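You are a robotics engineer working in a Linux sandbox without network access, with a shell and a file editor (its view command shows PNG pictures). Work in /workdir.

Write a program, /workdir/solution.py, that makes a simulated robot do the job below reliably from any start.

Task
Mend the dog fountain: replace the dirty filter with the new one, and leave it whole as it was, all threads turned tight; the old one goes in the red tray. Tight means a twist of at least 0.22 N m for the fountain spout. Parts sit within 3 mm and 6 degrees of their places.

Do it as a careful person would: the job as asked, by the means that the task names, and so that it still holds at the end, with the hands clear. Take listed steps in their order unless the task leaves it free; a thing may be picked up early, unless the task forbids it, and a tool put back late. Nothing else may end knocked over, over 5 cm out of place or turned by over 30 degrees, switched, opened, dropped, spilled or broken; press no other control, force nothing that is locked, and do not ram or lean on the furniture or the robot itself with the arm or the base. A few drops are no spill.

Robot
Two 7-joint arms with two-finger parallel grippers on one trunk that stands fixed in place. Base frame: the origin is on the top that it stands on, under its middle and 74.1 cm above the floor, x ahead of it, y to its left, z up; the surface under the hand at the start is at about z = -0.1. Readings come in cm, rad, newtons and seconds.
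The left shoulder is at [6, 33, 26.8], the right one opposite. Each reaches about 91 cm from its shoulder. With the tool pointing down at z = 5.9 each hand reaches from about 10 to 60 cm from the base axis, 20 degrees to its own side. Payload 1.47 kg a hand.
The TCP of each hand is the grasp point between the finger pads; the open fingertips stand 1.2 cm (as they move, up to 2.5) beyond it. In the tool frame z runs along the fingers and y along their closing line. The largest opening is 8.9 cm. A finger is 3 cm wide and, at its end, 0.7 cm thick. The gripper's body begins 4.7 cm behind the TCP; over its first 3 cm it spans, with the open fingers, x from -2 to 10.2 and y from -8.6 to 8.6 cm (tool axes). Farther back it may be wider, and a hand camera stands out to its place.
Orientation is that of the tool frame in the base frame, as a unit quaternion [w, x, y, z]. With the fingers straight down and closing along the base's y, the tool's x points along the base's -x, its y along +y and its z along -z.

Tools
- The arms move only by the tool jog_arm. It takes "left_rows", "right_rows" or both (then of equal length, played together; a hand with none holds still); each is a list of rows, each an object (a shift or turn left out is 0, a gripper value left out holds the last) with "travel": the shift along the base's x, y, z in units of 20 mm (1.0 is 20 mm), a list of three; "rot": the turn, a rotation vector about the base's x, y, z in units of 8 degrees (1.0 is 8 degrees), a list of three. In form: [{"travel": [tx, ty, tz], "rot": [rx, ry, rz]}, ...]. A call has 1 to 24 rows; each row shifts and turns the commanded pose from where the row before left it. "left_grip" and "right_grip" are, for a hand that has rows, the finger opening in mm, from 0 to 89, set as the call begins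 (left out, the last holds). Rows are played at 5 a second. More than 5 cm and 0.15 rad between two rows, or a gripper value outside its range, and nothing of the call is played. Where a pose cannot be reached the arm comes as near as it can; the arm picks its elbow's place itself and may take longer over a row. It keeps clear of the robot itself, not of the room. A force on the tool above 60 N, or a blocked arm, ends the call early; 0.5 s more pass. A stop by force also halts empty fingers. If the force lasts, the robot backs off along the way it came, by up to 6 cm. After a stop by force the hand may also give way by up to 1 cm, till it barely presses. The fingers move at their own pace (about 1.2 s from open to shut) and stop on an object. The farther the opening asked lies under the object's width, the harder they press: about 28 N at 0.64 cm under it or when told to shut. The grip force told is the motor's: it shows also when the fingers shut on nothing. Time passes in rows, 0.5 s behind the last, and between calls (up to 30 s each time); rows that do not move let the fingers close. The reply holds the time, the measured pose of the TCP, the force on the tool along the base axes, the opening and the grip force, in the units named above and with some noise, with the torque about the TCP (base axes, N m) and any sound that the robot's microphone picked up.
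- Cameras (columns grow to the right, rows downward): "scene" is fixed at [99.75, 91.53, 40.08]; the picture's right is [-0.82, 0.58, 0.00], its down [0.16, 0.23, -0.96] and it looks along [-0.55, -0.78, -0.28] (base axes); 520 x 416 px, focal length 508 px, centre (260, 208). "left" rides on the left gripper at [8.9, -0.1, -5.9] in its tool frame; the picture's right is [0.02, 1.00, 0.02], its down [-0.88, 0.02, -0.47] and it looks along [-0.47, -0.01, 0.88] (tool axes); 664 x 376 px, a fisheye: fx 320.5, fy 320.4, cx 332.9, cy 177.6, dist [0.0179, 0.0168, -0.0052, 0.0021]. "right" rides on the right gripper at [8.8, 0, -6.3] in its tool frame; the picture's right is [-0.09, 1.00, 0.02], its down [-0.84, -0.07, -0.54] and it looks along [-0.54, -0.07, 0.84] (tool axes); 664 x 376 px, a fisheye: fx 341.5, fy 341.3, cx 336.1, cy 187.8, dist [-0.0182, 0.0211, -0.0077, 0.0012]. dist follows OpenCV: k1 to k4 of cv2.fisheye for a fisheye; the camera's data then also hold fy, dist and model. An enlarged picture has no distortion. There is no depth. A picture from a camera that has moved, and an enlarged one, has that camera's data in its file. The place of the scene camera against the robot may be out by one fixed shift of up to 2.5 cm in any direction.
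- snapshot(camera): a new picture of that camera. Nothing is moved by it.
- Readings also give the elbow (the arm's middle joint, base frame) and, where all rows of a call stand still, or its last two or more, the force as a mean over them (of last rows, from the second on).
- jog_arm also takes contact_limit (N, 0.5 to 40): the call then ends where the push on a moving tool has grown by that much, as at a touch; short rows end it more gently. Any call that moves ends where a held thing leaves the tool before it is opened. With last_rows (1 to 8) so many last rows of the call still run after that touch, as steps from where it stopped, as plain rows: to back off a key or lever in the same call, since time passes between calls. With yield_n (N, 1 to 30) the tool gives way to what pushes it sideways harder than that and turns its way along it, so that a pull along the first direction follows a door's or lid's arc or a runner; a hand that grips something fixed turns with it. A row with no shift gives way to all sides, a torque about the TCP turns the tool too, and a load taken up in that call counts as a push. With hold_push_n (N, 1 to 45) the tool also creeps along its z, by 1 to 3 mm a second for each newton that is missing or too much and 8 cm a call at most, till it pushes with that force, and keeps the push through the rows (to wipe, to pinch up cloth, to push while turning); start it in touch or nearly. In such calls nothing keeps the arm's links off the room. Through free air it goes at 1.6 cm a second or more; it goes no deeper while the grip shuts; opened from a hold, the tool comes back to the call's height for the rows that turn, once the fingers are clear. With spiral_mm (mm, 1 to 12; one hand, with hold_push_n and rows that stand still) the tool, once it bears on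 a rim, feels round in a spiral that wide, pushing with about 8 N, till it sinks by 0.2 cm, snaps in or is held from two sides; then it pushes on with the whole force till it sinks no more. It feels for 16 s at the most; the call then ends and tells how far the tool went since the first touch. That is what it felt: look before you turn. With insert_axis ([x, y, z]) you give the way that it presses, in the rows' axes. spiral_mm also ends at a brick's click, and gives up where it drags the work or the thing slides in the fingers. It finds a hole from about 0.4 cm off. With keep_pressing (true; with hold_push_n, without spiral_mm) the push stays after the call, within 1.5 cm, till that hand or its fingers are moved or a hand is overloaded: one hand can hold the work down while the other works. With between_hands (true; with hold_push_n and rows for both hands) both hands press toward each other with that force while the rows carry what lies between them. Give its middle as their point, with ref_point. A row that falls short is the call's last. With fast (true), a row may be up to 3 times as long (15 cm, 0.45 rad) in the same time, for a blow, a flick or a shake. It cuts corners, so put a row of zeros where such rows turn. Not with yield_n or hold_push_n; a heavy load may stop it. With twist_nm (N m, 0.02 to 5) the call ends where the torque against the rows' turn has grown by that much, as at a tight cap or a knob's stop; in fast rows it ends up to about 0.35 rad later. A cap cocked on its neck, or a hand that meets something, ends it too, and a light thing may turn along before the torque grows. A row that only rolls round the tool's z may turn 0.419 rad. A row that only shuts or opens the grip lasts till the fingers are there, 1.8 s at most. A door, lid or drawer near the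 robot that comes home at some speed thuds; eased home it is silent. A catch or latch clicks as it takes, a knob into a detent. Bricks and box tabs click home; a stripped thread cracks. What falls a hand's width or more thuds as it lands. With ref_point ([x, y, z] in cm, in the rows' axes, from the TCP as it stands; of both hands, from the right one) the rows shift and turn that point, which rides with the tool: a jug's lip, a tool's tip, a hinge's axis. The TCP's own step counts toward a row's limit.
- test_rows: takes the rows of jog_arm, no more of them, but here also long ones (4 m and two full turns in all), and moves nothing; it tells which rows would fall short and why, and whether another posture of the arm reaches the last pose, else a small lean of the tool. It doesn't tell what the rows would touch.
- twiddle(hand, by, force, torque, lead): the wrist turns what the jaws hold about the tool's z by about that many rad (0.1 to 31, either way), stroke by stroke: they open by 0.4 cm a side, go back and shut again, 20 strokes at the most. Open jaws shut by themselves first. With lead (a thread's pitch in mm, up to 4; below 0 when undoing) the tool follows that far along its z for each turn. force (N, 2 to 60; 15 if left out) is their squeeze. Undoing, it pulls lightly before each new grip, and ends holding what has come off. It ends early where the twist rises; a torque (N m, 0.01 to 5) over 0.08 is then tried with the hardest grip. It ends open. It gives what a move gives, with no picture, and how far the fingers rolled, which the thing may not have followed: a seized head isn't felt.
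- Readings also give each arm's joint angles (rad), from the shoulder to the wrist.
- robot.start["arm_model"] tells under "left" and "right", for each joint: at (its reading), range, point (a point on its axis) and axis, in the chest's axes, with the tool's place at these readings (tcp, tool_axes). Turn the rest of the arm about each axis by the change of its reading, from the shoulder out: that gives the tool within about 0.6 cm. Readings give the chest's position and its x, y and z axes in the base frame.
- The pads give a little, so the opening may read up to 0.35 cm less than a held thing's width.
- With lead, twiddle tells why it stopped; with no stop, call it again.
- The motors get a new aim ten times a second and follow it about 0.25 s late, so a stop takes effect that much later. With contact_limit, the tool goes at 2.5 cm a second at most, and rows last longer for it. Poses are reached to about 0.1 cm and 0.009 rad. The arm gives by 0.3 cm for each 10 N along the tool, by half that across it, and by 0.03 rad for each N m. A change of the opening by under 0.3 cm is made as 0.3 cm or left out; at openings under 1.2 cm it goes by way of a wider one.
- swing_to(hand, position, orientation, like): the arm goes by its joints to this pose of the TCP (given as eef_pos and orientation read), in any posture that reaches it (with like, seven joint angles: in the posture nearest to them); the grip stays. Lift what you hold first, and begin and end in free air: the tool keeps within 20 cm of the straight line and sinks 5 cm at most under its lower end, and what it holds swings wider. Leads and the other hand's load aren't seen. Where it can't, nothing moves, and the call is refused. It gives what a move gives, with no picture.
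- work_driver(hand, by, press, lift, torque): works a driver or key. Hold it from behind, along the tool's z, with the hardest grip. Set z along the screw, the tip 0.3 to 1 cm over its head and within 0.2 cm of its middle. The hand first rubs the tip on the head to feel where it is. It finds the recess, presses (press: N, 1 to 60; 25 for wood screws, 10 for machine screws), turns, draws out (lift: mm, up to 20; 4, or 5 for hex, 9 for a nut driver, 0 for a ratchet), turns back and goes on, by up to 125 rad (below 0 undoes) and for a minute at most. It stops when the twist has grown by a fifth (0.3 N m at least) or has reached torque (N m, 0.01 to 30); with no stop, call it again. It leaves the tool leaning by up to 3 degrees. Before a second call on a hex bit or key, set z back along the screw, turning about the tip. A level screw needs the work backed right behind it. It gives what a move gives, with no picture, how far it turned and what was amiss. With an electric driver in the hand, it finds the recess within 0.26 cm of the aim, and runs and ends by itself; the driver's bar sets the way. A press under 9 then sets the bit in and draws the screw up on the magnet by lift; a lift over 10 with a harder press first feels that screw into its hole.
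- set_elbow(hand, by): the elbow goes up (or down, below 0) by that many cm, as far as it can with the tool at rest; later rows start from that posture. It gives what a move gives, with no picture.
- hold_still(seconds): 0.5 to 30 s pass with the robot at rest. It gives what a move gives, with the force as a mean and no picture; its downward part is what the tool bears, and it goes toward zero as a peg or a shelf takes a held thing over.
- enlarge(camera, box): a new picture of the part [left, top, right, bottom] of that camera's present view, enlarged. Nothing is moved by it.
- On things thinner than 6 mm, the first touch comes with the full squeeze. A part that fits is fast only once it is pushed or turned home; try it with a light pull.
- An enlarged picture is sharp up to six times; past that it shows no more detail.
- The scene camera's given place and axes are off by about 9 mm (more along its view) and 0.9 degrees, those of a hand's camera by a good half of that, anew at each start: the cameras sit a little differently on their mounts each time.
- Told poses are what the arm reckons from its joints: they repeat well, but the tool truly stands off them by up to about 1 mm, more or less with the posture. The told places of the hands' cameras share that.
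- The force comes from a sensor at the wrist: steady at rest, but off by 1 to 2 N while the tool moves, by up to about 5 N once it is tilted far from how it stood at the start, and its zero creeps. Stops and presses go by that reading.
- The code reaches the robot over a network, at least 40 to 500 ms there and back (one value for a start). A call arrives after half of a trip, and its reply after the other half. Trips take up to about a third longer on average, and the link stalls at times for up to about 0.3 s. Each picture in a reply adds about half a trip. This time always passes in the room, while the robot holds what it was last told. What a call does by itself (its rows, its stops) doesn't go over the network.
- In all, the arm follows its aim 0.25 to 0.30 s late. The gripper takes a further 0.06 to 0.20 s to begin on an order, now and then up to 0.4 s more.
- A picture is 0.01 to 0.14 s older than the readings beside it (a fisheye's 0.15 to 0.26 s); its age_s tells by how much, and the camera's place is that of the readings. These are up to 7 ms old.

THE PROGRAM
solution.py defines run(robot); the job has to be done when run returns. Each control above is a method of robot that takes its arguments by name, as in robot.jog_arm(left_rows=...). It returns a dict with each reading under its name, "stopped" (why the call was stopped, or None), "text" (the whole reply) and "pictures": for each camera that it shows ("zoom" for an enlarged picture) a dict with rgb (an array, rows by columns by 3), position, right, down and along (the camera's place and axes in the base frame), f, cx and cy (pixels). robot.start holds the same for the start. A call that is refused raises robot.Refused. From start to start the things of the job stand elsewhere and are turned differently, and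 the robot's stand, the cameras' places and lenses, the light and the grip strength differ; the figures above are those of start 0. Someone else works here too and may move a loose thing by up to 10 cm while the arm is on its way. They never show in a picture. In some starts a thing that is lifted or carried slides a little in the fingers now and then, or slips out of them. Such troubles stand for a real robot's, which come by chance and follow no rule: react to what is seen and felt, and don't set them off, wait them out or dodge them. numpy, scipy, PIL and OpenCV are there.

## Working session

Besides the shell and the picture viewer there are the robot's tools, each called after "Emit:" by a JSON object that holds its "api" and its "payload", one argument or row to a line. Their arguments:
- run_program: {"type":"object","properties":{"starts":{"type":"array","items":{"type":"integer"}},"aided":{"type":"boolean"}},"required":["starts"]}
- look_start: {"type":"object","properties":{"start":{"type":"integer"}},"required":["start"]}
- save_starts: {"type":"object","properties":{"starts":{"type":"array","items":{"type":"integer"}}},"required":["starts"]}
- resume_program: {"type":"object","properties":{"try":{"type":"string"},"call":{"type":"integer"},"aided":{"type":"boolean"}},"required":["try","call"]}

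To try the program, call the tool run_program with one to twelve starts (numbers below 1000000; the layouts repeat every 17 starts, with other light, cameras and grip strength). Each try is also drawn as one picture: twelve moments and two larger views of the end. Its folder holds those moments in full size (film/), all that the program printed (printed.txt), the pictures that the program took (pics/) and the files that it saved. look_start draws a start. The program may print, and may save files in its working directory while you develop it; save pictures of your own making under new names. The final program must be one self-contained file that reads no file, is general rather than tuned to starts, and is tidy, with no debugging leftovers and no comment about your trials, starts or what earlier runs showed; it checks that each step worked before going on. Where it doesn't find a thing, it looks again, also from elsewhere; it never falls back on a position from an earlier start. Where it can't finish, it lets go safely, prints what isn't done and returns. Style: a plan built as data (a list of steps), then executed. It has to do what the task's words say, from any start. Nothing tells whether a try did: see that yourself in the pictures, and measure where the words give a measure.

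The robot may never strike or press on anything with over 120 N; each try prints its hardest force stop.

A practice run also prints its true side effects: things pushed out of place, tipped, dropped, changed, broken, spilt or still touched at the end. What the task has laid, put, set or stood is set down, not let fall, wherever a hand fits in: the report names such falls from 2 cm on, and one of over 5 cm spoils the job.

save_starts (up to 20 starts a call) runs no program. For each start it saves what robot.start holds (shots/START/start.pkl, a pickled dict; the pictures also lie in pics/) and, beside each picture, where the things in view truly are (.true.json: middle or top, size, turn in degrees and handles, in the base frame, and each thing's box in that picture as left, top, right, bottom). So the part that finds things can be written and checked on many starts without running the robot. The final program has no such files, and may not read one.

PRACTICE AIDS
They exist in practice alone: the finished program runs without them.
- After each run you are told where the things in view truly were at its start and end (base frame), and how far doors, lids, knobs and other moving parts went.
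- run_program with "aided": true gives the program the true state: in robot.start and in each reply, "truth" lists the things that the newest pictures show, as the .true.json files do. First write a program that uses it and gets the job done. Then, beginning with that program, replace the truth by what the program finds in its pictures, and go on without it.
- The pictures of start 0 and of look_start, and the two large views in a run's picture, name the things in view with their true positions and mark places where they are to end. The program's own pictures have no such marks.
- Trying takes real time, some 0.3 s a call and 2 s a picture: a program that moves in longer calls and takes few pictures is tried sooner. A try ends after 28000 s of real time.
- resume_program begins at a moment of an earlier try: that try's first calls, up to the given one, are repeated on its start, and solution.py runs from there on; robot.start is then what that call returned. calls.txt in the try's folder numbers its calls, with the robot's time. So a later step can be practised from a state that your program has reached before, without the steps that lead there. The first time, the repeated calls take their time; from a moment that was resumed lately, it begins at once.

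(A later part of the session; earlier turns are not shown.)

```bash
cd /workdir && cat src/c_job.py
```

```text
# --------------------------------------------------------------------- job

# Poses from which the table is searched: distance and bearing from the left shoulder, height, tilt.
LOOKOUTS = [(42, -0.25, 38, 0.2), (68, -0.25, 34, 0.55), (32, -0.8, 36, 0.0), (52, 0.1, 38, 0.3)]
# Poses round the spout that gauge the camera: outward, leftward, upward, yaw and tilt in degrees.
GAUGE_POSES = [(-5, 0, 16, 0, 20), (0, 0, 7, -60, 0), (0, 0, 8, 30, 0), (0, 0, 6, 120, 0),
               (0, 0, 2.2, 0, 0), (-3, 0, 4.5, 0, 40), (-3, 6, 13, 0, 5)]
STANDBY = np.array([32.0, -17.0, 43.0])
STROKE = 120 * DEG
MAP_STEP = 0.4


def rim_tool(yaw):
    """Axes of the right tool when its fingers straddle the bowl's rim."""
    return tool(yaw, 15 * DEG, -90 * DEG)


def find_hole(view, part, near, reach):
    """The hole in a part's top within reach of a point, as it appears at that height, or None."""
    for score, spot in find_tops(view, part, near, reach):
        hole = fit_circle(view, spot, part.hole, 0.25, give=0.15, tint=(0.5, 0.5, 0))
        if score > 20 and hole.support > 0.6:
            return hole
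    return None


class Job:
    """What is known about the work, and the steps that change it."""

    def __init__(self, robot):
        self.left, self.right = Arm(robot, "left"), Arm(robot, "right")
        self.parts, self.scale = PARTS, 1.0
        self.foot = ZERO        # the fountain's axis, on the table
        self.tops = {}          # where the top of each loose part was last known to be
        self.berths = {}        # free places on the table, set aside for parts
        self.held = None        # the part in the left hand
        self.held_top = None    # its top, in tool axes
        self.drags = []
        self.steadied = False   # whether the right hand is at the bowl

    # ---- moving about

    def on_axis(self, height):
        return self.foot + height * UP

    def travel(self, pos, rot, **options):
        """Bring the left tool to a pose by a way that leads over the fountain."""
        arm = self.left
        clear = self.foot[2] + (26 if self.held == "dish" else 22) * self.scale
        if level_distance(pos, arm.pos) > 3:
            way = [at_height(point, max(point[2], clear)) for point in (arm.pos, pos)]
            if abs(bearing(pos) - bearing(arm.pos)) > 30 * DEG:
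                spans = [level_distance(point, SHOULDER["left"]) for point in way]
                bend = SHOULDER["left"] + np.mean(spans) * heading((bearing(pos) + bearing(arm.pos)) / 2)
                way.insert(1, at_height(bend, max(way[0][2], way[1][2])))
            if way[0][2] > arm.pos[2]:
                arm.move(way[0])
            for point in way[1:]:
                if np.linalg.norm(point - pos) > 0:
                    arm.move(point, rot)
        arm.move(pos, rot, **options)

    def straighten(self):
        """Bring the left elbow back up if it has wandered."""
        arm = self.left
        if max(abs(arm.joints[2]), abs(arm.joints[4])) > 0.4:
            arm.swing(arm.pos, arm.rot, arm.joints[6])

    def look_at(self, point, distance, rot=None, high=0.0):
        """A view of a point from that far off, in which it lies the angle high above the middle."""
        for tilt in np.arange(0, 70, 5) * DEG:
            axes = tool(bearing(point), tilt) if rot is None else rot
            camera = self.left.camera(ZERO, axes)
            pos = point - distance * camera.axes @ (0, -np.sin(high), np.cos(high)) - camera.eye
            if in_reach(pos, tilt):
                break
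        self.travel(pos, axes)
        self.straighten()
        return self.left.look()

    def room(self):
        """For each point of the table's map, how far off the nearest thing or edge is."""
        room = ndimage.distance_transform_edt(np.pad(self.bare, 1))[1:-1, 1:-1] * MAP_STEP
        discs = [(self.foot, RIM_RADIUS * self.scale)]
        discs += [(top, self.parts[name].span) for name, top in self.tops.items() if name != self.held]
        for centre, radius in discs:
            room = np.minimum(room, level_distance(self.grid, centre) - radius)
        return room

    def free_roll(self, place):
        """The roll of the hand at a place that keeps its camera over bare table."""
        room = self.room()

        def merit(roll):
            camera = place + 9 * heading(bearing(place) + roll)
            return min(room.flat[level_distance(self.grid, camera).argmin()], 4) - abs(roll)

        return max(np.arange(-135, 136, 15) * DEG, key=merit)

    def lookouts(self):
        """Views of the whole work area, taken one by one."""
        for span, angle, height, tilt in LOOKOUTS:
            self.travel(at_height(SHOULDER["left"] + span * heading(angle), height), tool(angle, tilt))
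            yield self.left.look()

    def raise_hands(self):
        span, angle, height, tilt = LOOKOUTS[0]
        self.right.move(at_height(self.right.pos, STANDBY[2]))
        self.right.swing(STANDBY, rim_tool(bearing(STANDBY, "right")), 90 * DEG)
        self.left.move(at_height(self.left.pos, height))
        self.left.swing(at_height(SHOULDER["left"] + span * heading(angle), height), tool(angle, tilt))

    # ---- finding things

    def find_fountain(self):
        """Find the yellow spout that has the bowl's rim round it, and measure both."""
        spout = PARTS["spout"]
        for view in self.lookouts():
            for _, top in find_tops(view, spout, at_height(view.eye, spout.seat), 35):
                rim = fit_circle(view, at_height(top, RIM_HEIGHT), RIM_RADIUS, 1.6, give=0.14, wall=RIM_WIDTH)
                if rim.support > 0.45:
                    return self.gauge(top)
        raise Failed("the fountain is nowhere to be seen")

    def gauge(self, top):
        """Sight the spout from all round: that gives the camera's true mount and the fountain's size."""
        arm, spout, outward = self.left, PARTS["spout"], bearing(top)
        sightings, wide = [], []
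        for out, aside, up, yaw, tilt in GAUGE_POSES:
            pos = top + out * heading(outward) + aside * heading(outward + 90 * DEG) + up * UP
            arm.move(pos, tool(outward + yaw * DEG, tilt * DEG))
            view = arm.zoom(top, 3.5)
            hole = find_hole(view, spout, top, 3)
            if not hole:
                raise Failed("the spout is no longer where it was seen")
            sightings.append((view, hole.centre))
            if len(sightings) > 1:
                top = intersect([(view.eye, point) for view, point in sightings])[0]
            if up > 7:
                wide.append(arm.look())

        def misses(unknown):
            gaps = []
            for told, point in sightings:
                true, ray = View(told.picture, unknown[:6]), (point - told.eye) @ told.axes
                gaps.append(np.cross((unknown[6:] - true.eye) @ true.axes, ray / np.linalg.norm(ray)))
            return np.r_[np.ravel(gaps), 0.05 * unknown[:3], 2.5 * unknown[3:6]]

        fit = least_squares(misses, np.r_[arm.correction, top])
        if np.abs(fit.fun[:-6]).max() > 0.08:
            raise Failed("the sightings of the spout disagree")
        arm.correction, top = fit.x[:6], fit.x[6:]

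        wide = [View(view.picture, arm.correction) for view in wide]
        guess = top - (spout.seat - RIM_HEIGHT) * UP
        rims = [fit_circle(view, guess, RIM_RADIUS, 1.2, wall=RIM_WIDTH) for view in wide]
        centre, miss = intersect([(view.eye, rim.centre) for view, rim in zip(wide, rims)] + [(top, guess)])
        if miss > 0.2:
            raise Failed("the sightings of the bowl disagree")
        radii = [rim.radius * (view.eye[2] - centre[2]) / (view.eye[2] - guess[2]) for view, rim in zip(wide, rims)]
        self.scale = np.median(radii) / RIM_RADIUS
        self.parts = {name: part.scaled(self.scale) for name, part in PARTS.items()}
        self.foot = centre - RIM_HEIGHT * self.scale * UP
        self.spout_height = top[2] - self.foot[2]

    def sight_bowl(self, view):
        """Update the fountain's place from a view of its rim; tell whether the rim was seen."""
        radius, wall = RIM_RADIUS * self.scale, RIM_WIDTH * self.scale
        known = self.on_axis(RIM_HEIGHT * self.scale)
        step = 0.3
        grid = level_grid(known, 30, step)
        blue = view.colours(grid) @ BLUE
        contrast = np.nan_to_num(ring_mean(blue, (radius - 2) / step, radius / step)
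                                 - ring_mean(blue, radius / step, (radius + 2) / step))
        for guess in (known, best_point(grid, contrast)):
            rim = fit_circle(view, guess, radius, 1.0, give=0.0005, wall=wall)
            if rim.support > 0.3:
                self.foot = at_height(rim.centre, self.foot[2])
                return True
        return False

    def find_bowl(self, tilt=0.0):
        """Look at the bowl from above till it is seen where it was expected."""
        for distance in (29, 29, 40, 29, 45, 29):
            expected = self.foot
            view = self.look_at(self.on_axis(RIM_HEIGHT * self.scale), distance * self.scale,
                                tool(bearing(self.foot), tilt), 8 * DEG)
            if self.sight_bowl(view) and level_distance(self.foot, expected) < 1:
                return
        raise Failed("the bowl's rim can't be made out")

    def choose_berths(self):
        """Map the bare table and set a place aside for each part that will be put back."""
        looks = self.lookouts()
        views = [next(looks), next(looks)]
        self.grid = level_grid(at_height(SHOULDER["left"] + 45 * heading(bearing(self.foot)), self.foot[2]), 50, MAP_STEP)
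        self.bare = bare_ground(views, self.grid, self.foot, RIM_RADIUS * self.scale + 3, RIM_RADIUS * self.scale + 10)
        new = self.parts["new filter"]
        for _, top in find_tops(views[1], new, at_height(views[1].eye, self.foot[2] + TRAY_FLOOR + new.height), 40)[:1]:
            self.tops[new.name] = top
        span = level_distance(self.grid, SHOULDER["left"])
        way = level_distance(self.grid, self.foot)
        pinch = self.foot - RIM_RADIUS * self.scale * heading(bearing(self.foot, "right"))
        room = np.minimum(self.room(), level_distance(self.grid, pinch) - 4)
        for name, wanted in (("dish", 11), ("spout", 9), ("cage", 9)):
            score = np.minimum(room, wanted) - 0.05 * way - 100 * ((span < 22.5) | (span > 66) | (way > 36))
            self.berths[name] = best_point(self.grid, score)
            room = np.minimum(room, level_distance(self.grid, self.berths[name]) - self.parts[name].span)

    def find_part(self, part):
        """The top of a loose part, looked for where it was last and then all over the table."""
        known = self.tops[part.name]
        view = self.look_at(known, 32)
        for score, top in find_tops(view, part, known, 16):
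            if score > 25:
                return top
        raise Failed(f"the {part.name} is nowhere to be seen")

    # ---- the right hand

    def steady_bowl(self):
        """Pinch the bowl's rim with the right hand, so that the fountain can't turn or lift."""
        arm = self.right

        def approach(back, **options):
            yaw = bearing(self.foot, "right")
            wall = self.on_axis(RIM_HEIGHT * self.scale) - (RIM_RADIUS - 0.3) * self.scale * heading(yaw)
            arm.move(wall - back * rim_tool(yaw)[:, 2], rim_tool(yaw), **options)

        self.free_bowl()
        self.find_bowl()
        self.steadied = True
        approach(30, opening=2.5)
        approach(12)
        self.find_bowl()
        approach(5)
        approach(0.6, step=0.5, contact_limit=5)
        arm.close_on(0.9, 0.5)
        arm.load_width = None
        self.find_bowl()

    def free_bowl(self):
        arm = self.right
        if self.steadied:
            arm.open(2.5)
            arm.move(arm.pos - (STANDBY[2] - 5 - arm.pos[2]) * arm.rot[:, 2])
            arm.swing(STANDBY, rim_tool(bearing(STANDBY, "right")), 90 * DEG)
            self.steadied = False

    # ---- taking and setting down

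    def grasp(self, part, top):
        """Close the left fingers on a part whose top is at a known place."""
        arm = self.left
        arm.close_on(2 * part.radius)
        self.held, self.held_top = part.name, (top - arm.pos) @ arm.rot

    def top_of_held(self):
        return self.left.pos + self.left.rot @ self.held_top

    def let_go(self):
        """Open the left fingers and draw them back from the part."""
        arm, name = self.left, self.held
        self.tops[name], self.held = self.top_of_held(), None
        arm.open(arm.width + 1.6)
        arm.move(arm.pos - 7 * arm.rot[:, 2])

    def unscrew_spout(self):
        arm, spout = self.left, self.parts["spout"]
        self.steady_bowl()
        start = tool(bearing(self.foot, "right") - STROKE / 2)
        wide = 2 * spout.radius + 1.2
        self.travel(self.on_axis(self.spout_height + 4), start, opening=wide)
        arm.move(self.on_axis(self.spout_height + 0.2), start, step=0.5, contact_limit=5)
        rise = PITCH * STROKE / (2 * np.pi)
        for _ in range(24):
            arm.move(self.on_axis(self.spout_height + 0.2), start, arc=0.3)
            unloaded = arm.force[2]
            self.grasp(spout, self.on_axis(self.spout_height))
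            arm.jog(rise * UP, STROKE * UP, arc=0.21)
            self.spout_height = min(self.spout_height + rise, spout.seat + 0.7)
            arm.jog(0.25 * UP, rest=2)
            if unloaded - arm.force[2] < 2.5 and not arm.touch(3.5 * UP, 6):
                return self.free_bowl()
            self.held = None
            arm.open(wide)
        raise Failed("the spout does not come off its thread")

    def lift_off(self, name):
        """Draw a part up off the stem."""
        arm, part = self.left, self.parts[name]
        if name == "dirty filter":
            self.steady_bowl()
        else:
            self.find_bowl()
        rot, top = tool(bearing(self.foot, "right" if self.steadied else "left")), self.on_axis(part.seat)
        stem = STEM_HEIGHT * self.scale
        above = 0.8 if name == "dish" else 0.0
        self.travel(self.on_axis(stem + 3), rot, opening=2 * part.radius + 1.6)
        arm.head_for(top + above * UP, rot, step=0.5, contact_limit=4)
        print('depth', name, arm.pos[2] - top[2], 'stem', stem + self.foot[2] - arm.pos[2])
        if arm.pos[2] > top[2] + 1.4:
            raise Failed(f"the fingers don't get round the {name}")
        arm.move(at_height(top, arm.pos[2] + 0.1), rot)
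        unloaded = arm.force[2]
        self.grasp(part, top)
        bottom = self.parts["cage"].seat - self.parts["cage"].height
        if arm.touch((stem - bottom + 1) * UP, 25 if self.steadied else 6, step=0.5):
            raise Failed(f"the {name} sticks on the stem")
        arm.jog(rest=3)
        print(name, 'weighs', unloaded - arm.force[2])
        self.free_bowl()

    def set_down(self, place, depth):
        """Lower the held part, which reaches depth under its top, onto a place, and let it go."""
        arm = self.left
        rot = tool(bearing(place), least_tilt(place + depth * UP), self.free_roll(place))
        pos = place + depth * UP - rot @ self.held_top
        self.travel(pos + 6 * UP, rot)
        if not arm.touch(-11.5 * UP, 3, step=0.5):
            raise Failed(f"the {self.held} met no ground")
        print('set down', self.held, arm.pos - pos)
        self.let_go()

    def lay_aside(self, name):
        depth = self.parts[name].height + (self.parts["cage"].height if name == "dish" else 0)
        self.set_down(self.berths[name], depth)
        if name == "dish":
            self.paired = self.tops[name][2] - self.foot[2] > depth - 2

    def discard(self, name):
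        """Set the held part down in the red tray."""
        aim = at_height(SHOULDER["left"] + 24 * heading(-1.1), self.foot[2] + 2.5)
        for _ in range(4):
            trays = find_trays(self.look_at(aim, 40, tool(-0.2, -20 * DEG), 15 * DEG), aim, 30)
            if not trays:
                raise Failed("the red tray is nowhere to be seen")
            expected, aim = aim, trays[0][0]
            if level_distance(aim, expected) < 2:
                break
        place = at_height(aim, self.foot[2] + TRAY_FLOOR)
        self.set_down(place, self.parts[name].height)

    def rake(self, start, end):
        """Sweep the shut fingertips along the ground, to slide a tray by its rim."""
        arm = self.left
        rot = tool(bearing(start), max(least_tilt(point + 3 * UP) for point in (start, end)))
        corner = rot @ (-1.5, 0, fingertip(0))
        self.travel(start - corner + 8 * UP - 3 * heading(bearing(start)), rot, opening=0)
        arm.move(start - corner + 1.5 * UP)
        if not arm.touch(-2.5 * UP, 3, step=0.2):
            raise Failed("the fingers met no ground")
        arm.jog(0.1 * UP)
        arm.touch(end - start, 20)
        arm.move(arm.pos + 2 * UP)
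        arm.move(arm.pos - 7 * arm.rot[:, 2])

    def draw_tray(self, top):
        """Draw the tray on which a part stands toward the arm."""
        outward = heading(bearing(top))
        foot = at_height(top, self.foot[2] + TRAY_FLOOR)
        grid = level_grid(foot, 24, MAP_STEP)
        labels = ndimage.label(bare_ground([self.left.look()], grid, foot, 4, 6))[0]
        floor = labels == np.bincount(labels[(labels > 0) & (level_distance(grid, foot) < 6)], minlength=1).argmax()
        along, aside = (grid - foot) @ outward, (grid - foot) @ np.cross(UP, outward)
        fit = ((ndimage.distance_transform_edt(floor) * MAP_STEP > 2.2) & (np.abs(aside) > 6)
               & (level_distance(grid, SHOULDER["left"]) < 85.5))
        if not fit.any():
            raise Failed("the tray is out of reach")
        spot = best_point(grid, 100 * fit - np.abs(aside - aside[floor].mean()) - 0.3 * along)
        lane = floor & (np.abs((grid - spot) @ np.cross(UP, outward)) < 0.5)
        edge = spot + ((grid - spot) @ outward)[lane].min() * outward
        pull = level_distance(top, SHOULDER["left"]) - 85.5
        print('tray', spot, edge, pull)
        self.rake(spot, edge - pull * outward)
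        edge = at_height(edge, self.foot[2])
        self.drags.append((edge - (pull + 5.5) * outward, edge - 3.2 * outward))

    def return_tray(self):
        while self.drags:
            self.rake(*self.drags.pop())

    def pick_up(self, name):
        """Take a loose part that stands upright."""
        arm, part = self.left, self.parts[name]
        top = self.tops[name] = self.find_part(part)
        above = 0.9 if name == "dish" else 0.2

        def grip_pose():
            outward = heading(bearing(top))
            for tilt in sorted(np.arange(-30, 46) * DEG, key=abs):
                pos = top + above * UP - 1.9 * np.sin(tilt) * outward
                if in_reach(pos, tilt):
                    return pos, tool(bearing(top), tilt, 0 if tilt else self.free_roll(top)), tilt
            self.draw_tray(top)
            raise Failed(f"the {name} is out of reach")

        pos, rot, self.tilt = grip_pose()
        sightings = []
        for back in (7, 0):
            if back:
                arm.move(pos - back * rot[:, 2], rot, opening=2 * part.radius + 2.2)
            else:
                arm.move(pos, rot, exact=True, step=0.5, contact_limit=5)
            view = arm.zoom(top, 3.2)
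            hole = fit_circle(view, top, part.hole, 0.6, tint=(0.5, 0.5, 0))
            if hole.support < 0.6:
                raise Failed(f"the {name} is no longer where it was seen")
            top = hole.centre
            sightings.append((view.eye, top))
            if back:
                pos, rot, self.tilt = grip_pose()
        both, miss = intersect(sightings)
        print('pick', name, 'tilt', self.tilt / DEG, sightings[0][1], top, both, miss)
        top = both
        self.grasp(part, top)
        hole = fit_circle(arm.zoom(top, 3.2), top, part.hole, 0.4, tint=(0.5, 0.5, 0))
        self.held_top, self.held_hole = (hole.centre - arm.pos) @ arm.rot, hole.radius
        print('held', self.held_top, hole)
        arm.move(arm.pos + 1.5 * UP - 0.5 * rot[:, 2])
        arm.move(arm.pos - 8 * rot[:, 2])

    def put_on_stem(self, name):
        arm, part = self.left, self.parts[name]
        self.find_bowl(self.tilt)
        rot = tool(bearing(self.foot), self.tilt)
        depth = part.height + (self.parts["cage"].height if name == "dish" and self.paired else 0)
        stem = STEM_HEIGHT * self.scale
        self.travel(self.on_axis(stem + depth + 1) - rot @ self.held_top, rot, exact=True)
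        top = self.top_of_held()
        hole = fit_circle(arm.zoom(top, 3.2), top, part.hole, 0.8, tint=(0.5, 0.5, 0))
        print('before', (hole.centre - arm.pos) @ arm.rot, hole)
        short = self.top_of_held()[2] - self.foot[2] - part.seat
        for _ in range(5):
            arm.touch(-(short + 0.8) * UP, 10 if name == "new filter" else 6, step=0.3)
            before, short = short, self.top_of_held()[2] - self.foot[2] - part.seat
            print('short', name, short)
            if short < (1.0 if name == "spout" else 0.4):
                break
            if before - short < 0.1:
                print('spiral', arm.jog(rest=3, hold_push_n=12, spiral_mm=6, insert_axis=[0, 0, -1]))
        else:
            raise Failed(f"the {name} does not go down the stem")
        if name != "spout":
            arm.touch(-UP, 14, step=0.15)
            print('pushed', name, self.top_of_held()[2] - self.foot[2] - part.seat)
        self.let_go()

    def screw_spout(self):
        arm, spout = self.left, self.parts["spout"]
        height = self.tops["spout"][2] - self.foot[2]
        start = tool(bearing(self.foot, "right") + STROKE / 2)
        wide = 2 * spout.radius + 1.2
        self.travel(self.on_axis(height + 4), start, opening=wide)
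        arm.move(self.on_axis(height + 0.2), start, step=0.5, contact_limit=5)
        sink = PITCH * STROKE / (2 * np.pi)

        def stroke(angle, twist, arc):
            arm.move(self.on_axis(height + 0.1), start, arc=0.3)
            arm.close_on(2 * spout.radius)
            stopped = arm.jog(-(sink + 0.1) * angle / STROKE * UP, -angle * UP, arc=arc, twist_nm=twist)
            turned = Rotation.from_matrix(arm.rot @ start.T).magnitude()
            arm.open(wide)
            return turned if stopped else None

        for count in range(24):
            if stroke(STROKE, 0.28, 0.14) is not None:
                break
            height = max(height - sink, spout.seat)
        print('strokes', count, stroke(70 * DEG, 0.42, 0.055), stroke(40 * DEG, 0.3, 0.03))
        top = self.on_axis(spout.seat)
        sightings = []
        for up in (0, 14):
            arm.move(arm.pos + up * UP)
            view = arm.zoom(top, 3)
            sightings.append((view.eye, find_hole(view, spout, top, 2).centre))
        print('spout over seat', intersect(sightings)[0] - top)
        arm.move(arm.pos + 5 * UP, tool(bearing(arm.pos)))


PLAN = [
    (Job.raise_hands,),
    (Job.find_fountain,),
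    (Job.choose_berths,),
    (Job.unscrew_spout,),
    (Job.lay_aside, "spout"),
    (Job.lift_off, "dish"),
    (Job.lay_aside, "dish"),
    (Job.lift_off, "cage"),
    (Job.lay_aside, "cage"),
    (Job.lift_off, "dirty filter"),
    (Job.discard, "dirty filter"),
    (Job.pick_up, "new filter"),
    (Job.put_on_stem, "new filter"),
    (Job.return_tray,),
    (Job.pick_up, "cage"),
    (Job.put_on_stem, "cage"),
    (Job.pick_up, "dish"),
    (Job.put_on_stem, "dish"),
    (Job.pick_up, "spout"),
    (Job.put_on_stem, "spout"),
    (Job.steady_bowl,),
    (Job.screw_spout,),
    (Job.free_bowl,),
]


def run(robot):
    job = Job(robot)
    for action, *arguments in PLAN:
        if arguments == ["cage"] and job.paired:
            continue
        for attempt in range(3):
            try:
                action(job, *arguments)
                break
            except (Failed, robot.Refused) as trouble:
                print("Not done:", action.__name__, arguments, trouble)
                if not job.left.load_width: job.held = None
                job.left.look()
                if attempt == 2 or action not in (Job.find_fountain, Job.pick_up, Job.lift_off) or job.held:
                    robot.snapshot(camera="scene")
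                    return
```

```bash
cd /workdir && ls runs | tail -30 && grep -n "Not done" runs/021_start35/log.txt; tail -32 runs/021_start35/log.txt | cut -c1-260
```

```text
015_start9
016_start0
016_start1
017_start0
017_start1
017_start2
017_start3
018_start0
018_start1
019_start1
019_start12
019_start13
019_start14
019_start3
019_start4
019_start7
019_start8
020_start3
021_start35
021_start36
021_start38
021_start39
021_start40
021_start41
021_start42
021_start43
021_start44
021_start46
021_start47
021_start48
343:>> Not done: put_on_stem ['new filter'] the left hand can't get to its place
    == let_go
154 279.0 jog l {'left_grip': 67.6} [9.41, 14.01, 5.03] F [0.4, -0.3, -0.2] Mz 0.0 w 6.76 q [ 1.  -0.6  0.6  3.1  0.5  0.8  1.2] 
      T dirty filter [9.3, 14.1, 1.9] 0 112.0 [-0.1, 3.8]
155 280.6 jog l  [9.6, 13.33, 12.04] F [0.5, -0.3, -0.3] Mz 0.0 w 6.76 q [ 0.9 -0.9  0.5  3.   0.4  1.1  1.2] 
== pick_up new filter
  == find_part new filter
156 282.4 jog l  [9.56, 13.26, 23.12] F [0.5, -0.5, -0.2] Mz -0.01 w 6.76 q [ 0.9 -1.   0.4  2.7  0.3  1.5  1.2] 
157 285.6 jog l  [34.13, -4.97, 25.94] F [0.7, 0.4, 0.1] Mz -0.04 w 6.76 q [ 0.7 -0.2  0.3  2.3 -0.1  0.8  0.5] 
158 289.2 jog l  [72.19, -1.36, 26.07] F [0.6, 0.2, 0.3] Mz -0.03 w 6.76 q [ 0.4  0.8  0.1  1.  -0.   1.1 -0. ] 
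159 snapshot {'camera': 'left'}
160 291.5 jog l {'left_grip': 74.4} [70.94, -4.68, 10.93] F [0.5, 0.0, 0.0] Mz 0.0 w 7.44 q [ 0.5  1.   0.1  0.9 -0.1  1.   0. ] 
161 enlarge {'camera': 'left'}
162 295.1 jog l {'contact_limit': 5} [72.13, -5.3, 3.98] F [0.5, 0.2, 0.0] Mz -0.01 w 7.44 q [ 0.5  1.2  0.1  0.7 -0.1  1.   0. ] 
163 296.3 jog l  [72.12, -5.3, 4.13] F [0.4, 0.0, -0.1] Mz -0.01 w 7.44 q [ 0.5  1.3  0.1  0.6 -0.1  1.1  0. ] 
164 enlarge {'camera': 'left'}
>> pick new filter tilt 11.0 [72.39 -5.51  3.85] [72.43 -5.54  3.85] [72.37 -5.49  3.76] 0.0030556194819135393
  == grasp new filter
165 298.2 jog l {'left_grip': 0.0} [72.13, -5.3, 4.14] F [0.7, -0.1, -0.1] Mz -0.02 w 5.2 q [ 0.5  1.3  0.1  0.6 -0.1  1.1  0. ] 
166 enlarge {'camera': 'left'}
>> held [0.23 0.   0.43] Circle(centre=array([72.39, -5.46,  3.76]), radius=np.float64(0.6164771841081625), support=np.float64(1.0))
167 299.5 jog l  [71.98, -5.27, 6.05] F [0.5, -0.2, -0.6] Mz -0.01 w 5.2 q [ 0.5  1.2  0.1  0.7 -0.1  1.1  0. ] 
      T new filter [72.3, -5.4, 3.8] 0 114.0 [1.8, 5.7]
168 301.0 jog l  [70.75, -4.52, 13.86] F [0.7, -0.1, -0.5] Mz -0.01 w 5.2 q [ 0.5  1.   0.1  0.8 -0.1  1.1  0. ] 
      T new filter [71.0, -4.7, 11.6] 0 114.0 [9.7, 13.6]
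== put_on_stem new filter
  == find_bowl
169 302.4 jog l  [70.63, -4.49, 21.06] F [0.4, -0.1, -0.4] Mz 0.0 w 5.2 q [ 0.5  1.1  0.1  0.4 -0.1  1.4  0. ] 
      T new filter [70.9, -4.6, 18.8] 0 114.0 [16.8, 20.7]
   foot [43.18 21.15 -0.4 ] scale 1.069 corr 
>> Not done: put_on_stem ['new filter'] the left hand can't get to its place
170 snapshot {'camera': 'left'}
171 snapshot {'camera': 'scene'}
```

```bash
cd /workdir && tail -50 runs/021_start46/log.txt | sed "s/np.float64//g; s/array//g" | cut -c1-300
```

```text
159 enlarge {'camera': 'left'}
160 334.1 jog l {'contact_limit': 5} [87.24, 5.85, 3.95] F [0.1, -0.4, -0.5] Mz 0.05 w 7.35 q [ 0.3  1.4  0.   0.7 -0.   0.3  0. ] 
161 335.5 jog l  [87.37, 5.94, 4.01] F [0.3, -0.7, -0.2] Mz 0.05 w 7.35 q [ 0.3  1.4  0.   0.7 -0.1  0.4  0. ] 
162 enlarge {'camera': 'left'}
>> pick new filter tilt 42.0 [88.49  5.51  3.8 ] [88.47  5.52  3.8 ] [88.47  5.52  3.88] 0.003278590075529648
  == grasp new filter
163 338.3 jog l {'left_grip': 0.0} [87.36, 5.92, 4.02] F [-0.1, -0.5, -0.1] Mz 0.03 w 5.08 q [ 0.3  1.4  0.   0.7 -0.1  0.4  0. ] 
164 enlarge {'camera': 'left'}
>> held [0.79 0.02 0.89] Circle(centre=([88.48,  5.53,  3.88]), radius=(0.6052408310510535), support=(1.0))
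165 340.2 jog l  [86.99, 6.07, 5.87] F [0.2, -0.4, -0.9] Mz 0.02 w 5.08 q [ 0.3  1.3  0.   0.8 -0.1  0.3  0. ] 
      T new filter [88.1, 5.6, 3.7] 0 30.0 [1.8, 5.6]
166 342.1 jog l  [81.87, 7.75, 11.78] F [0.2, -0.5, -0.3] Mz 0.03 w 5.08 q [ 0.3  0.9  0.   1.3 -0.1  0.2  0. ] 
      T new filter [83.0, 7.3, 9.6] 0 30.0 [7.7, 11.6]
== put_on_stem new filter
  == find_bowl
167 344.1 jog l  [81.89, 7.76, 23.01] F [0.2, -0.7, -0.6] Mz 0.05 w 5.08 q [ 0.3  0.7  0.   1.3 -0.1  0.4  0. ] 
      T new filter [83.0, 7.3, 20.9] 0 30.0 [18.9, 22.8]
168 348.3 jog l  [40.8, 18.54, 23.37] F [0.4, -0.8, -0.5] Mz 0.06 w 5.08 q [ 0.4 -0.7 -0.   3.  -0.2  0.2  0.3] 
      T new filter [42.0, 18.1, 21.2] 0 30.0 [19.3, 23.2]
169 snapshot {'camera': 'left'}
   foot [54.4  16.39 -0.43] scale 1.063 corr 
170 351.0 jog l  [53.35, 16.82, 23.06] F [0.2, 0.0, -0.7] Mz 0.01 w 5.08 q [ 0.4 -0.2 -0.1  2.6 -0.2  0.   0.2] 
      T new filter [54.5, 16.4, 20.9] 0 29.0 [19.0, 22.9]
171 352.4 jog l  [53.29, 16.91, 18.01] F [0.3, 0.2, -0.8] Mz 0.01 w 5.08 q [ 0.4 -0.1 -0.1  2.7 -0.2 -0.2  0.1] 
      T new filter [54.4, 16.5, 15.9] 1 29.0 [14.0, 17.9]
172 354.0 jog l  [53.23, 16.68, 18.19] F [-0.1, 0.0, -0.1] Mz 0.04 w 5.08 q [ 0.2 -0.1  0.1  2.7 -0.1 -0.2  0.1] 
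      T new filter [54.4, 16.3, 16.1] 0 29.0 [14.1, 18.0]
173 enlarge {'camera': 'left'}
      T new filter [54.3, 16.1, 16.1] 0 29.0 [14.1, 18.0]
>> before [0.8  0.17 0.91] Circle(centre=([54.31, 16.13, 18.05]), radius=(0.6049263577455734), support=(1.0))
174 356.9 jog l {'contact_limit': 10} [53.35, 16.62, 17.03] F [0.4, -0.7, 0.7] Mz 0.03 w 5.05 q [ 0.2 -0.   0.2  2.7  0.  -0.2  0. ] {'stopped': "stopped in row 8 (left hand): the force on the tool changed by as much as was asked; the commanded pose now lies on the row's line, as far along as th"}
      T new filter [54.4, 16.2, 14.9] 2 28.0 [12.9, 17.0]
>> short new filter 9.247157090896891
175 358.6 jog l {'contact_limit': 10} [53.31, 16.7, 16.79] F [-0.2, -0.3, -2.9] Mz 0.06 w 5.05 q [ 0.2 -0.   0.1  2.7 -0.  -0.2  0. ] {'stopped': "stopped in row 5 (left hand): the force on the tool changed by as much as was asked; the commanded pose now lies on the row's line, as far along as th"}
      T new filter [54.3, 16.3, 14.7] 6 28.0 [12.5, 17.0]
>> short new filter 9.004693859169905
176 360.6 jog l {'contact_limit': 10} [53.28, 16.57, 16.45] F [-0.5, -0.6, -5.9] Mz 0.02 w 5.05 q [ 0.2 -0.   0.2  2.7  0.  -0.2 -0. ] {'stopped': "stopped in row 6 (left hand): the force on the tool changed by as much as was asked; the commanded pose now lies on the row's line, as far along as th"}
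      T fountain bowl [54.0, 16.3, 6.4] 0 169.0 [-0.4, 13.2]
      T new filter [54.2, 16.2, 14.4] 6 28.0 [12.1, 16.7]
>> short new filter 8.664143029517739
177 362.6 jog l {'contact_limit': 10} [53.55, 16.56, 16.27] F [-0.6, -0.8, -4.1] Mz 0.08 w 5.05 q [ 0.2  0.   0.1  2.7  0.  -0.3 -0. ] {'stopped': "stopped in row 6 (left hand): the force on the tool changed by as much as was asked; the commanded pose now lies on the row's line, as far along as th"}
      T fountain bowl [54.4, 16.3, 6.4] 0 169.0 [-0.4, 13.2]
      T new filter [54.5, 16.2, 14.2] 6 28.0 [12.0, 16.5]
>> short new filter 8.502298738699576
178 364.5 jog l {'contact_limit': 10} [53.7, 16.54, 16.09] F [0.1, -1.2, -4.5] Mz 0.05 w 5.05 q [ 0.2  0.   0.1  2.7  0.  -0.3 -0. ] {'stopped': "stopped in row 5 (left hand): the force on the tool changed by as much as was asked; the commanded pose now lies on the row's line, as far along as th"}
      T new filter [54.7, 16.2, 14.1] 6 28.0 [11.8, 16.3]
>> short new filter 8.328057442666037
>> Not done: put_on_stem ['new filter'] the new filter does not go down the stem
179 snapshot {'camera': 'left'}
180 snapshot {'camera': 'scene'}
```

```bash
cd /workdir && for r in 38 39 40; do echo "--- $r"; n=$(grep -n "Not done" runs/021_start$r/log.txt | head -1 | cut -d: -f1); sed -n "$((n-14)),$((n+14))p" runs/021_start$r/log.txt | sed "s/np.float64//g; s/array//g; s/ q \[[^]]*\]//" | cut -c1-160; done
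```

```text
--- 38
181 368.0 jog l {'contact_limit': 14} [48.78, 20.9, 7.38] F [2.7, -0.6, 0.2] Mz -0.01 w 5.08 {'stopped': "stopped in row 7 (left hand): the force on the tool ch
>> pushed new filter 0.2541699437759366
  == let_go
182 369.4 jog l {'left_grip': 66.8} [48.64, 20.97, 7.4] F [-0.3, 0.9, 0.8] Mz -0.02 w 6.68 
183 371.2 jog l  [46.07, 21.71, 13.91] F [-0.1, 0.7, 0.7] Mz -0.02 w 6.68 
== return_tray
== pick_up cage
  == find_part cage
184 373.0 jog l  [46.11, 21.67, 22.18] F [-0.2, 0.8, 0.7] Mz -0.03 w 6.68 
185 376.2 jog l  [74.42, 23.0, 24.95] F [0.1, 0.6, 0.8] Mz 0.0 w 6.68 
186 snapshot {'camera': 'left'}
187 379.2 jog l {'left_grip': 83.17} [69.57, 24.38, 10.69] F [0.1, 0.6, 0.3] Mz 0.01 w 8.28 
      T filter cage [73.4, 20.3, 1.3] 0 180.0 [-0.9, 3.5]
188 enlarge {'camera': 'left'}
>> Not done: pick_up ['cage'] the cage is no longer where it was seen
189 snapshot {'camera': 'left'}
== pick_up cage
  == find_part cage
190 382.1 jog l  [69.58, 24.34, 22.23] F [0.3, 0.5, 0.4] Mz 0.02 w 8.28 
191 383.9 jog l  [74.53, 22.94, 25.01] F [0.2, 0.5, 0.7] Mz 0.0 w 8.28 
192 snapshot {'camera': 'left'}
193 387.2 jog l {'left_grip': 83.17} [73.6, 20.35, 10.64] F [0.3, 0.3, 0.6] Mz 0.01 w 8.28 
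194 enlarge {'camera': 'left'}
195 391.4 jog l {'contact_limit': 5} [73.47, 20.23, 3.66] F [0.3, 0.5, 0.5] Mz 0.02 w 8.28 
196 392.9 jog l  [73.4, 20.3, 3.68] F [0.5, 0.5, 0.5] Mz 0.01 w 8.28 
197 enlarge {'camera': 'left'}
>> pick cage tilt 0.0 [73.43 20.25  3.45] [73.43 20.24  3.45] [73.44 20.26  3.48] 0.005112009081709671
  == grasp cage
198 395.6 jog l {'left_grip': 0.0} [73.41, 20.29, 3.69] F [0.4, 0.3, 0.6] Mz 0.02 w 6.12 
--- 39
201 423.1 jog l {'left_grip': 76.5} [54.83, 22.82, 8.64] F [1.0, -0.2, -0.1] Mz 0.0 w 7.59 
202 424.9 jog l  [54.78, 22.82, 15.6] F [0.9, 0.0, -0.2] Mz -0.01 w 7.59 
== pick_up dish
  == find_part dish
203 426.8 jog l  [54.8, 22.86, 22.72] F [0.9, -0.4, -0.1] Mz -0.01 w 7.59 
204 429.3 jog l  [41.82, 34.5, 22.72] F [0.9, -0.5, -0.1] Mz -0.01 w 7.59 
205 430.8 jog l  [41.85, 34.49, 22.62] F [0.9, -0.5, 0.1] Mz -0.01 w 7.59 
206 snapshot {'camera': 'left'}
207 433.8 jog l {'left_grip': 51.07} [31.8, 33.22, 10.46] F [0.9, -0.1, 0.2] Mz 0.0 w 5.13 
208 enlarge {'camera': 'left'}
209 438.1 jog l {'contact_limit': 5} [31.64, 33.13, 3.42] F [0.7, -0.5, 0.0] Mz 0.01 w 5.13 
      T drinking dish [28.6, 26.8, 1.3] 0 -176.0 [0.0, 2.7]
210 439.6 jog l  [31.7, 33.05, 3.56] F [0.6, -0.1, -0.1] Mz 0.0 w 5.13 
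211 enlarge {'camera': 'left'}
>> Not done: pick_up ['dish'] the dish is no longer where it was seen
212 snapshot {'camera': 'left'}
== pick_up dish
  == find_part dish
213 443.3 jog l  [31.67, 33.04, 22.77] F [1.0, -0.2, -0.3] Mz -0.01 w 5.13 
214 445.4 jog l  [41.89, 34.77, 22.7] F [0.8, 0.0, -0.6] Mz 0.0 w 5.13 
215 446.9 jog l  [41.73, 34.82, 22.52] F [0.7, -0.2, -0.4] Mz 0.0 w 5.13 
216 snapshot {'camera': 'left'}
217 450.2 jog l {'left_grip': 51.07} [28.65, 26.99, 10.58] F [0.9, 0.0, -0.1] Mz 0.0 w 5.13 
218 enlarge {'camera': 'left'}
219 454.6 jog l {'contact_limit': 5} [28.49, 26.85, 3.56] F [1.1, -0.2, -0.3] Mz 0.0 w 5.13 
220 456.1 jog l  [28.53, 26.76, 3.47] F [0.9, 0.1, -0.2] Mz 0.01 w 5.13 
221 enlarge {'camera': 'left'}
>> pick dish tilt 0.0 [28.51 26.81  2.62] [28.51 26.82  2.62] [28.52 26.81  2.63] 0.0013360139602686275
  == grasp dish
--- 40
225 461.8 jog l {'contact_limit': 6} [50.17, 17.64, 12.2] F [0.2, -0.2, -0.2] Mz 0.01 w 2.97 {'stopped': "stopped in row 22 (left hand): the force on the tool c
      T drinking dish [50.2, 17.7, 10.1] 0 129.0 [8.7, 11.5]
>> short dish 0.0411283330880039
226 464.2 jog l {'contact_limit': 14} [50.19, 17.63, 12.2] F [0.1, 0.4, 0.2] Mz 0.01 w 2.97 {'stopped': "stopped in row 7 (left hand): the force on the tool cha
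      T fountain bowl [50.2, 17.6, 6.8] 0 128.0 [-0.1, 13.6]
>> pushed dish 0.0411283330880039
  == let_go
227 465.6 jog l {'left_grip': 45.7} [50.18, 17.63, 12.19] F [0.0, 0.2, -0.3] Mz 0.01 w 4.6 
228 467.5 jog l  [50.09, 17.69, 19.15] F [0.1, -0.1, -0.6] Mz 0.01 w 4.6 
== pick_up spout
  == find_part spout
229 469.1 jog l  [50.07, 17.68, 23.35] F [0.1, 0.1, -0.3] Mz 0.01 w 4.6 
230 472.0 jog l  [69.15, 5.02, 24.76] F [0.0, -0.2, -0.3] Mz 0.0 w 4.6 
231 snapshot {'camera': 'left'}
>> Not done: pick_up ['spout'] the spout is nowhere to be seen
232 snapshot {'camera': 'left'}
== pick_up spout
  == find_part spout
233 474.4 jog l  [69.13, 5.04, 24.86] F [0.3, -0.3, -0.2] Mz 0.01 w 4.6 
234 snapshot {'camera': 'left'}
>> Not done: pick_up ['spout'] the spout is nowhere to be seen
235 snapshot {'camera': 'left'}
== pick_up spout
  == find_part spout
236 476.9 jog l  [69.04, 4.98, 24.75] F [0.1, 0.0, -0.1] Mz 0.0 w 4.6 
237 snapshot {'camera': 'left'}
>> Not done: pick_up ['spout'] the spout is nowhere to be seen
238 snapshot {'camera': 'left'}
239 snapshot {'camera': 'scene'}
```

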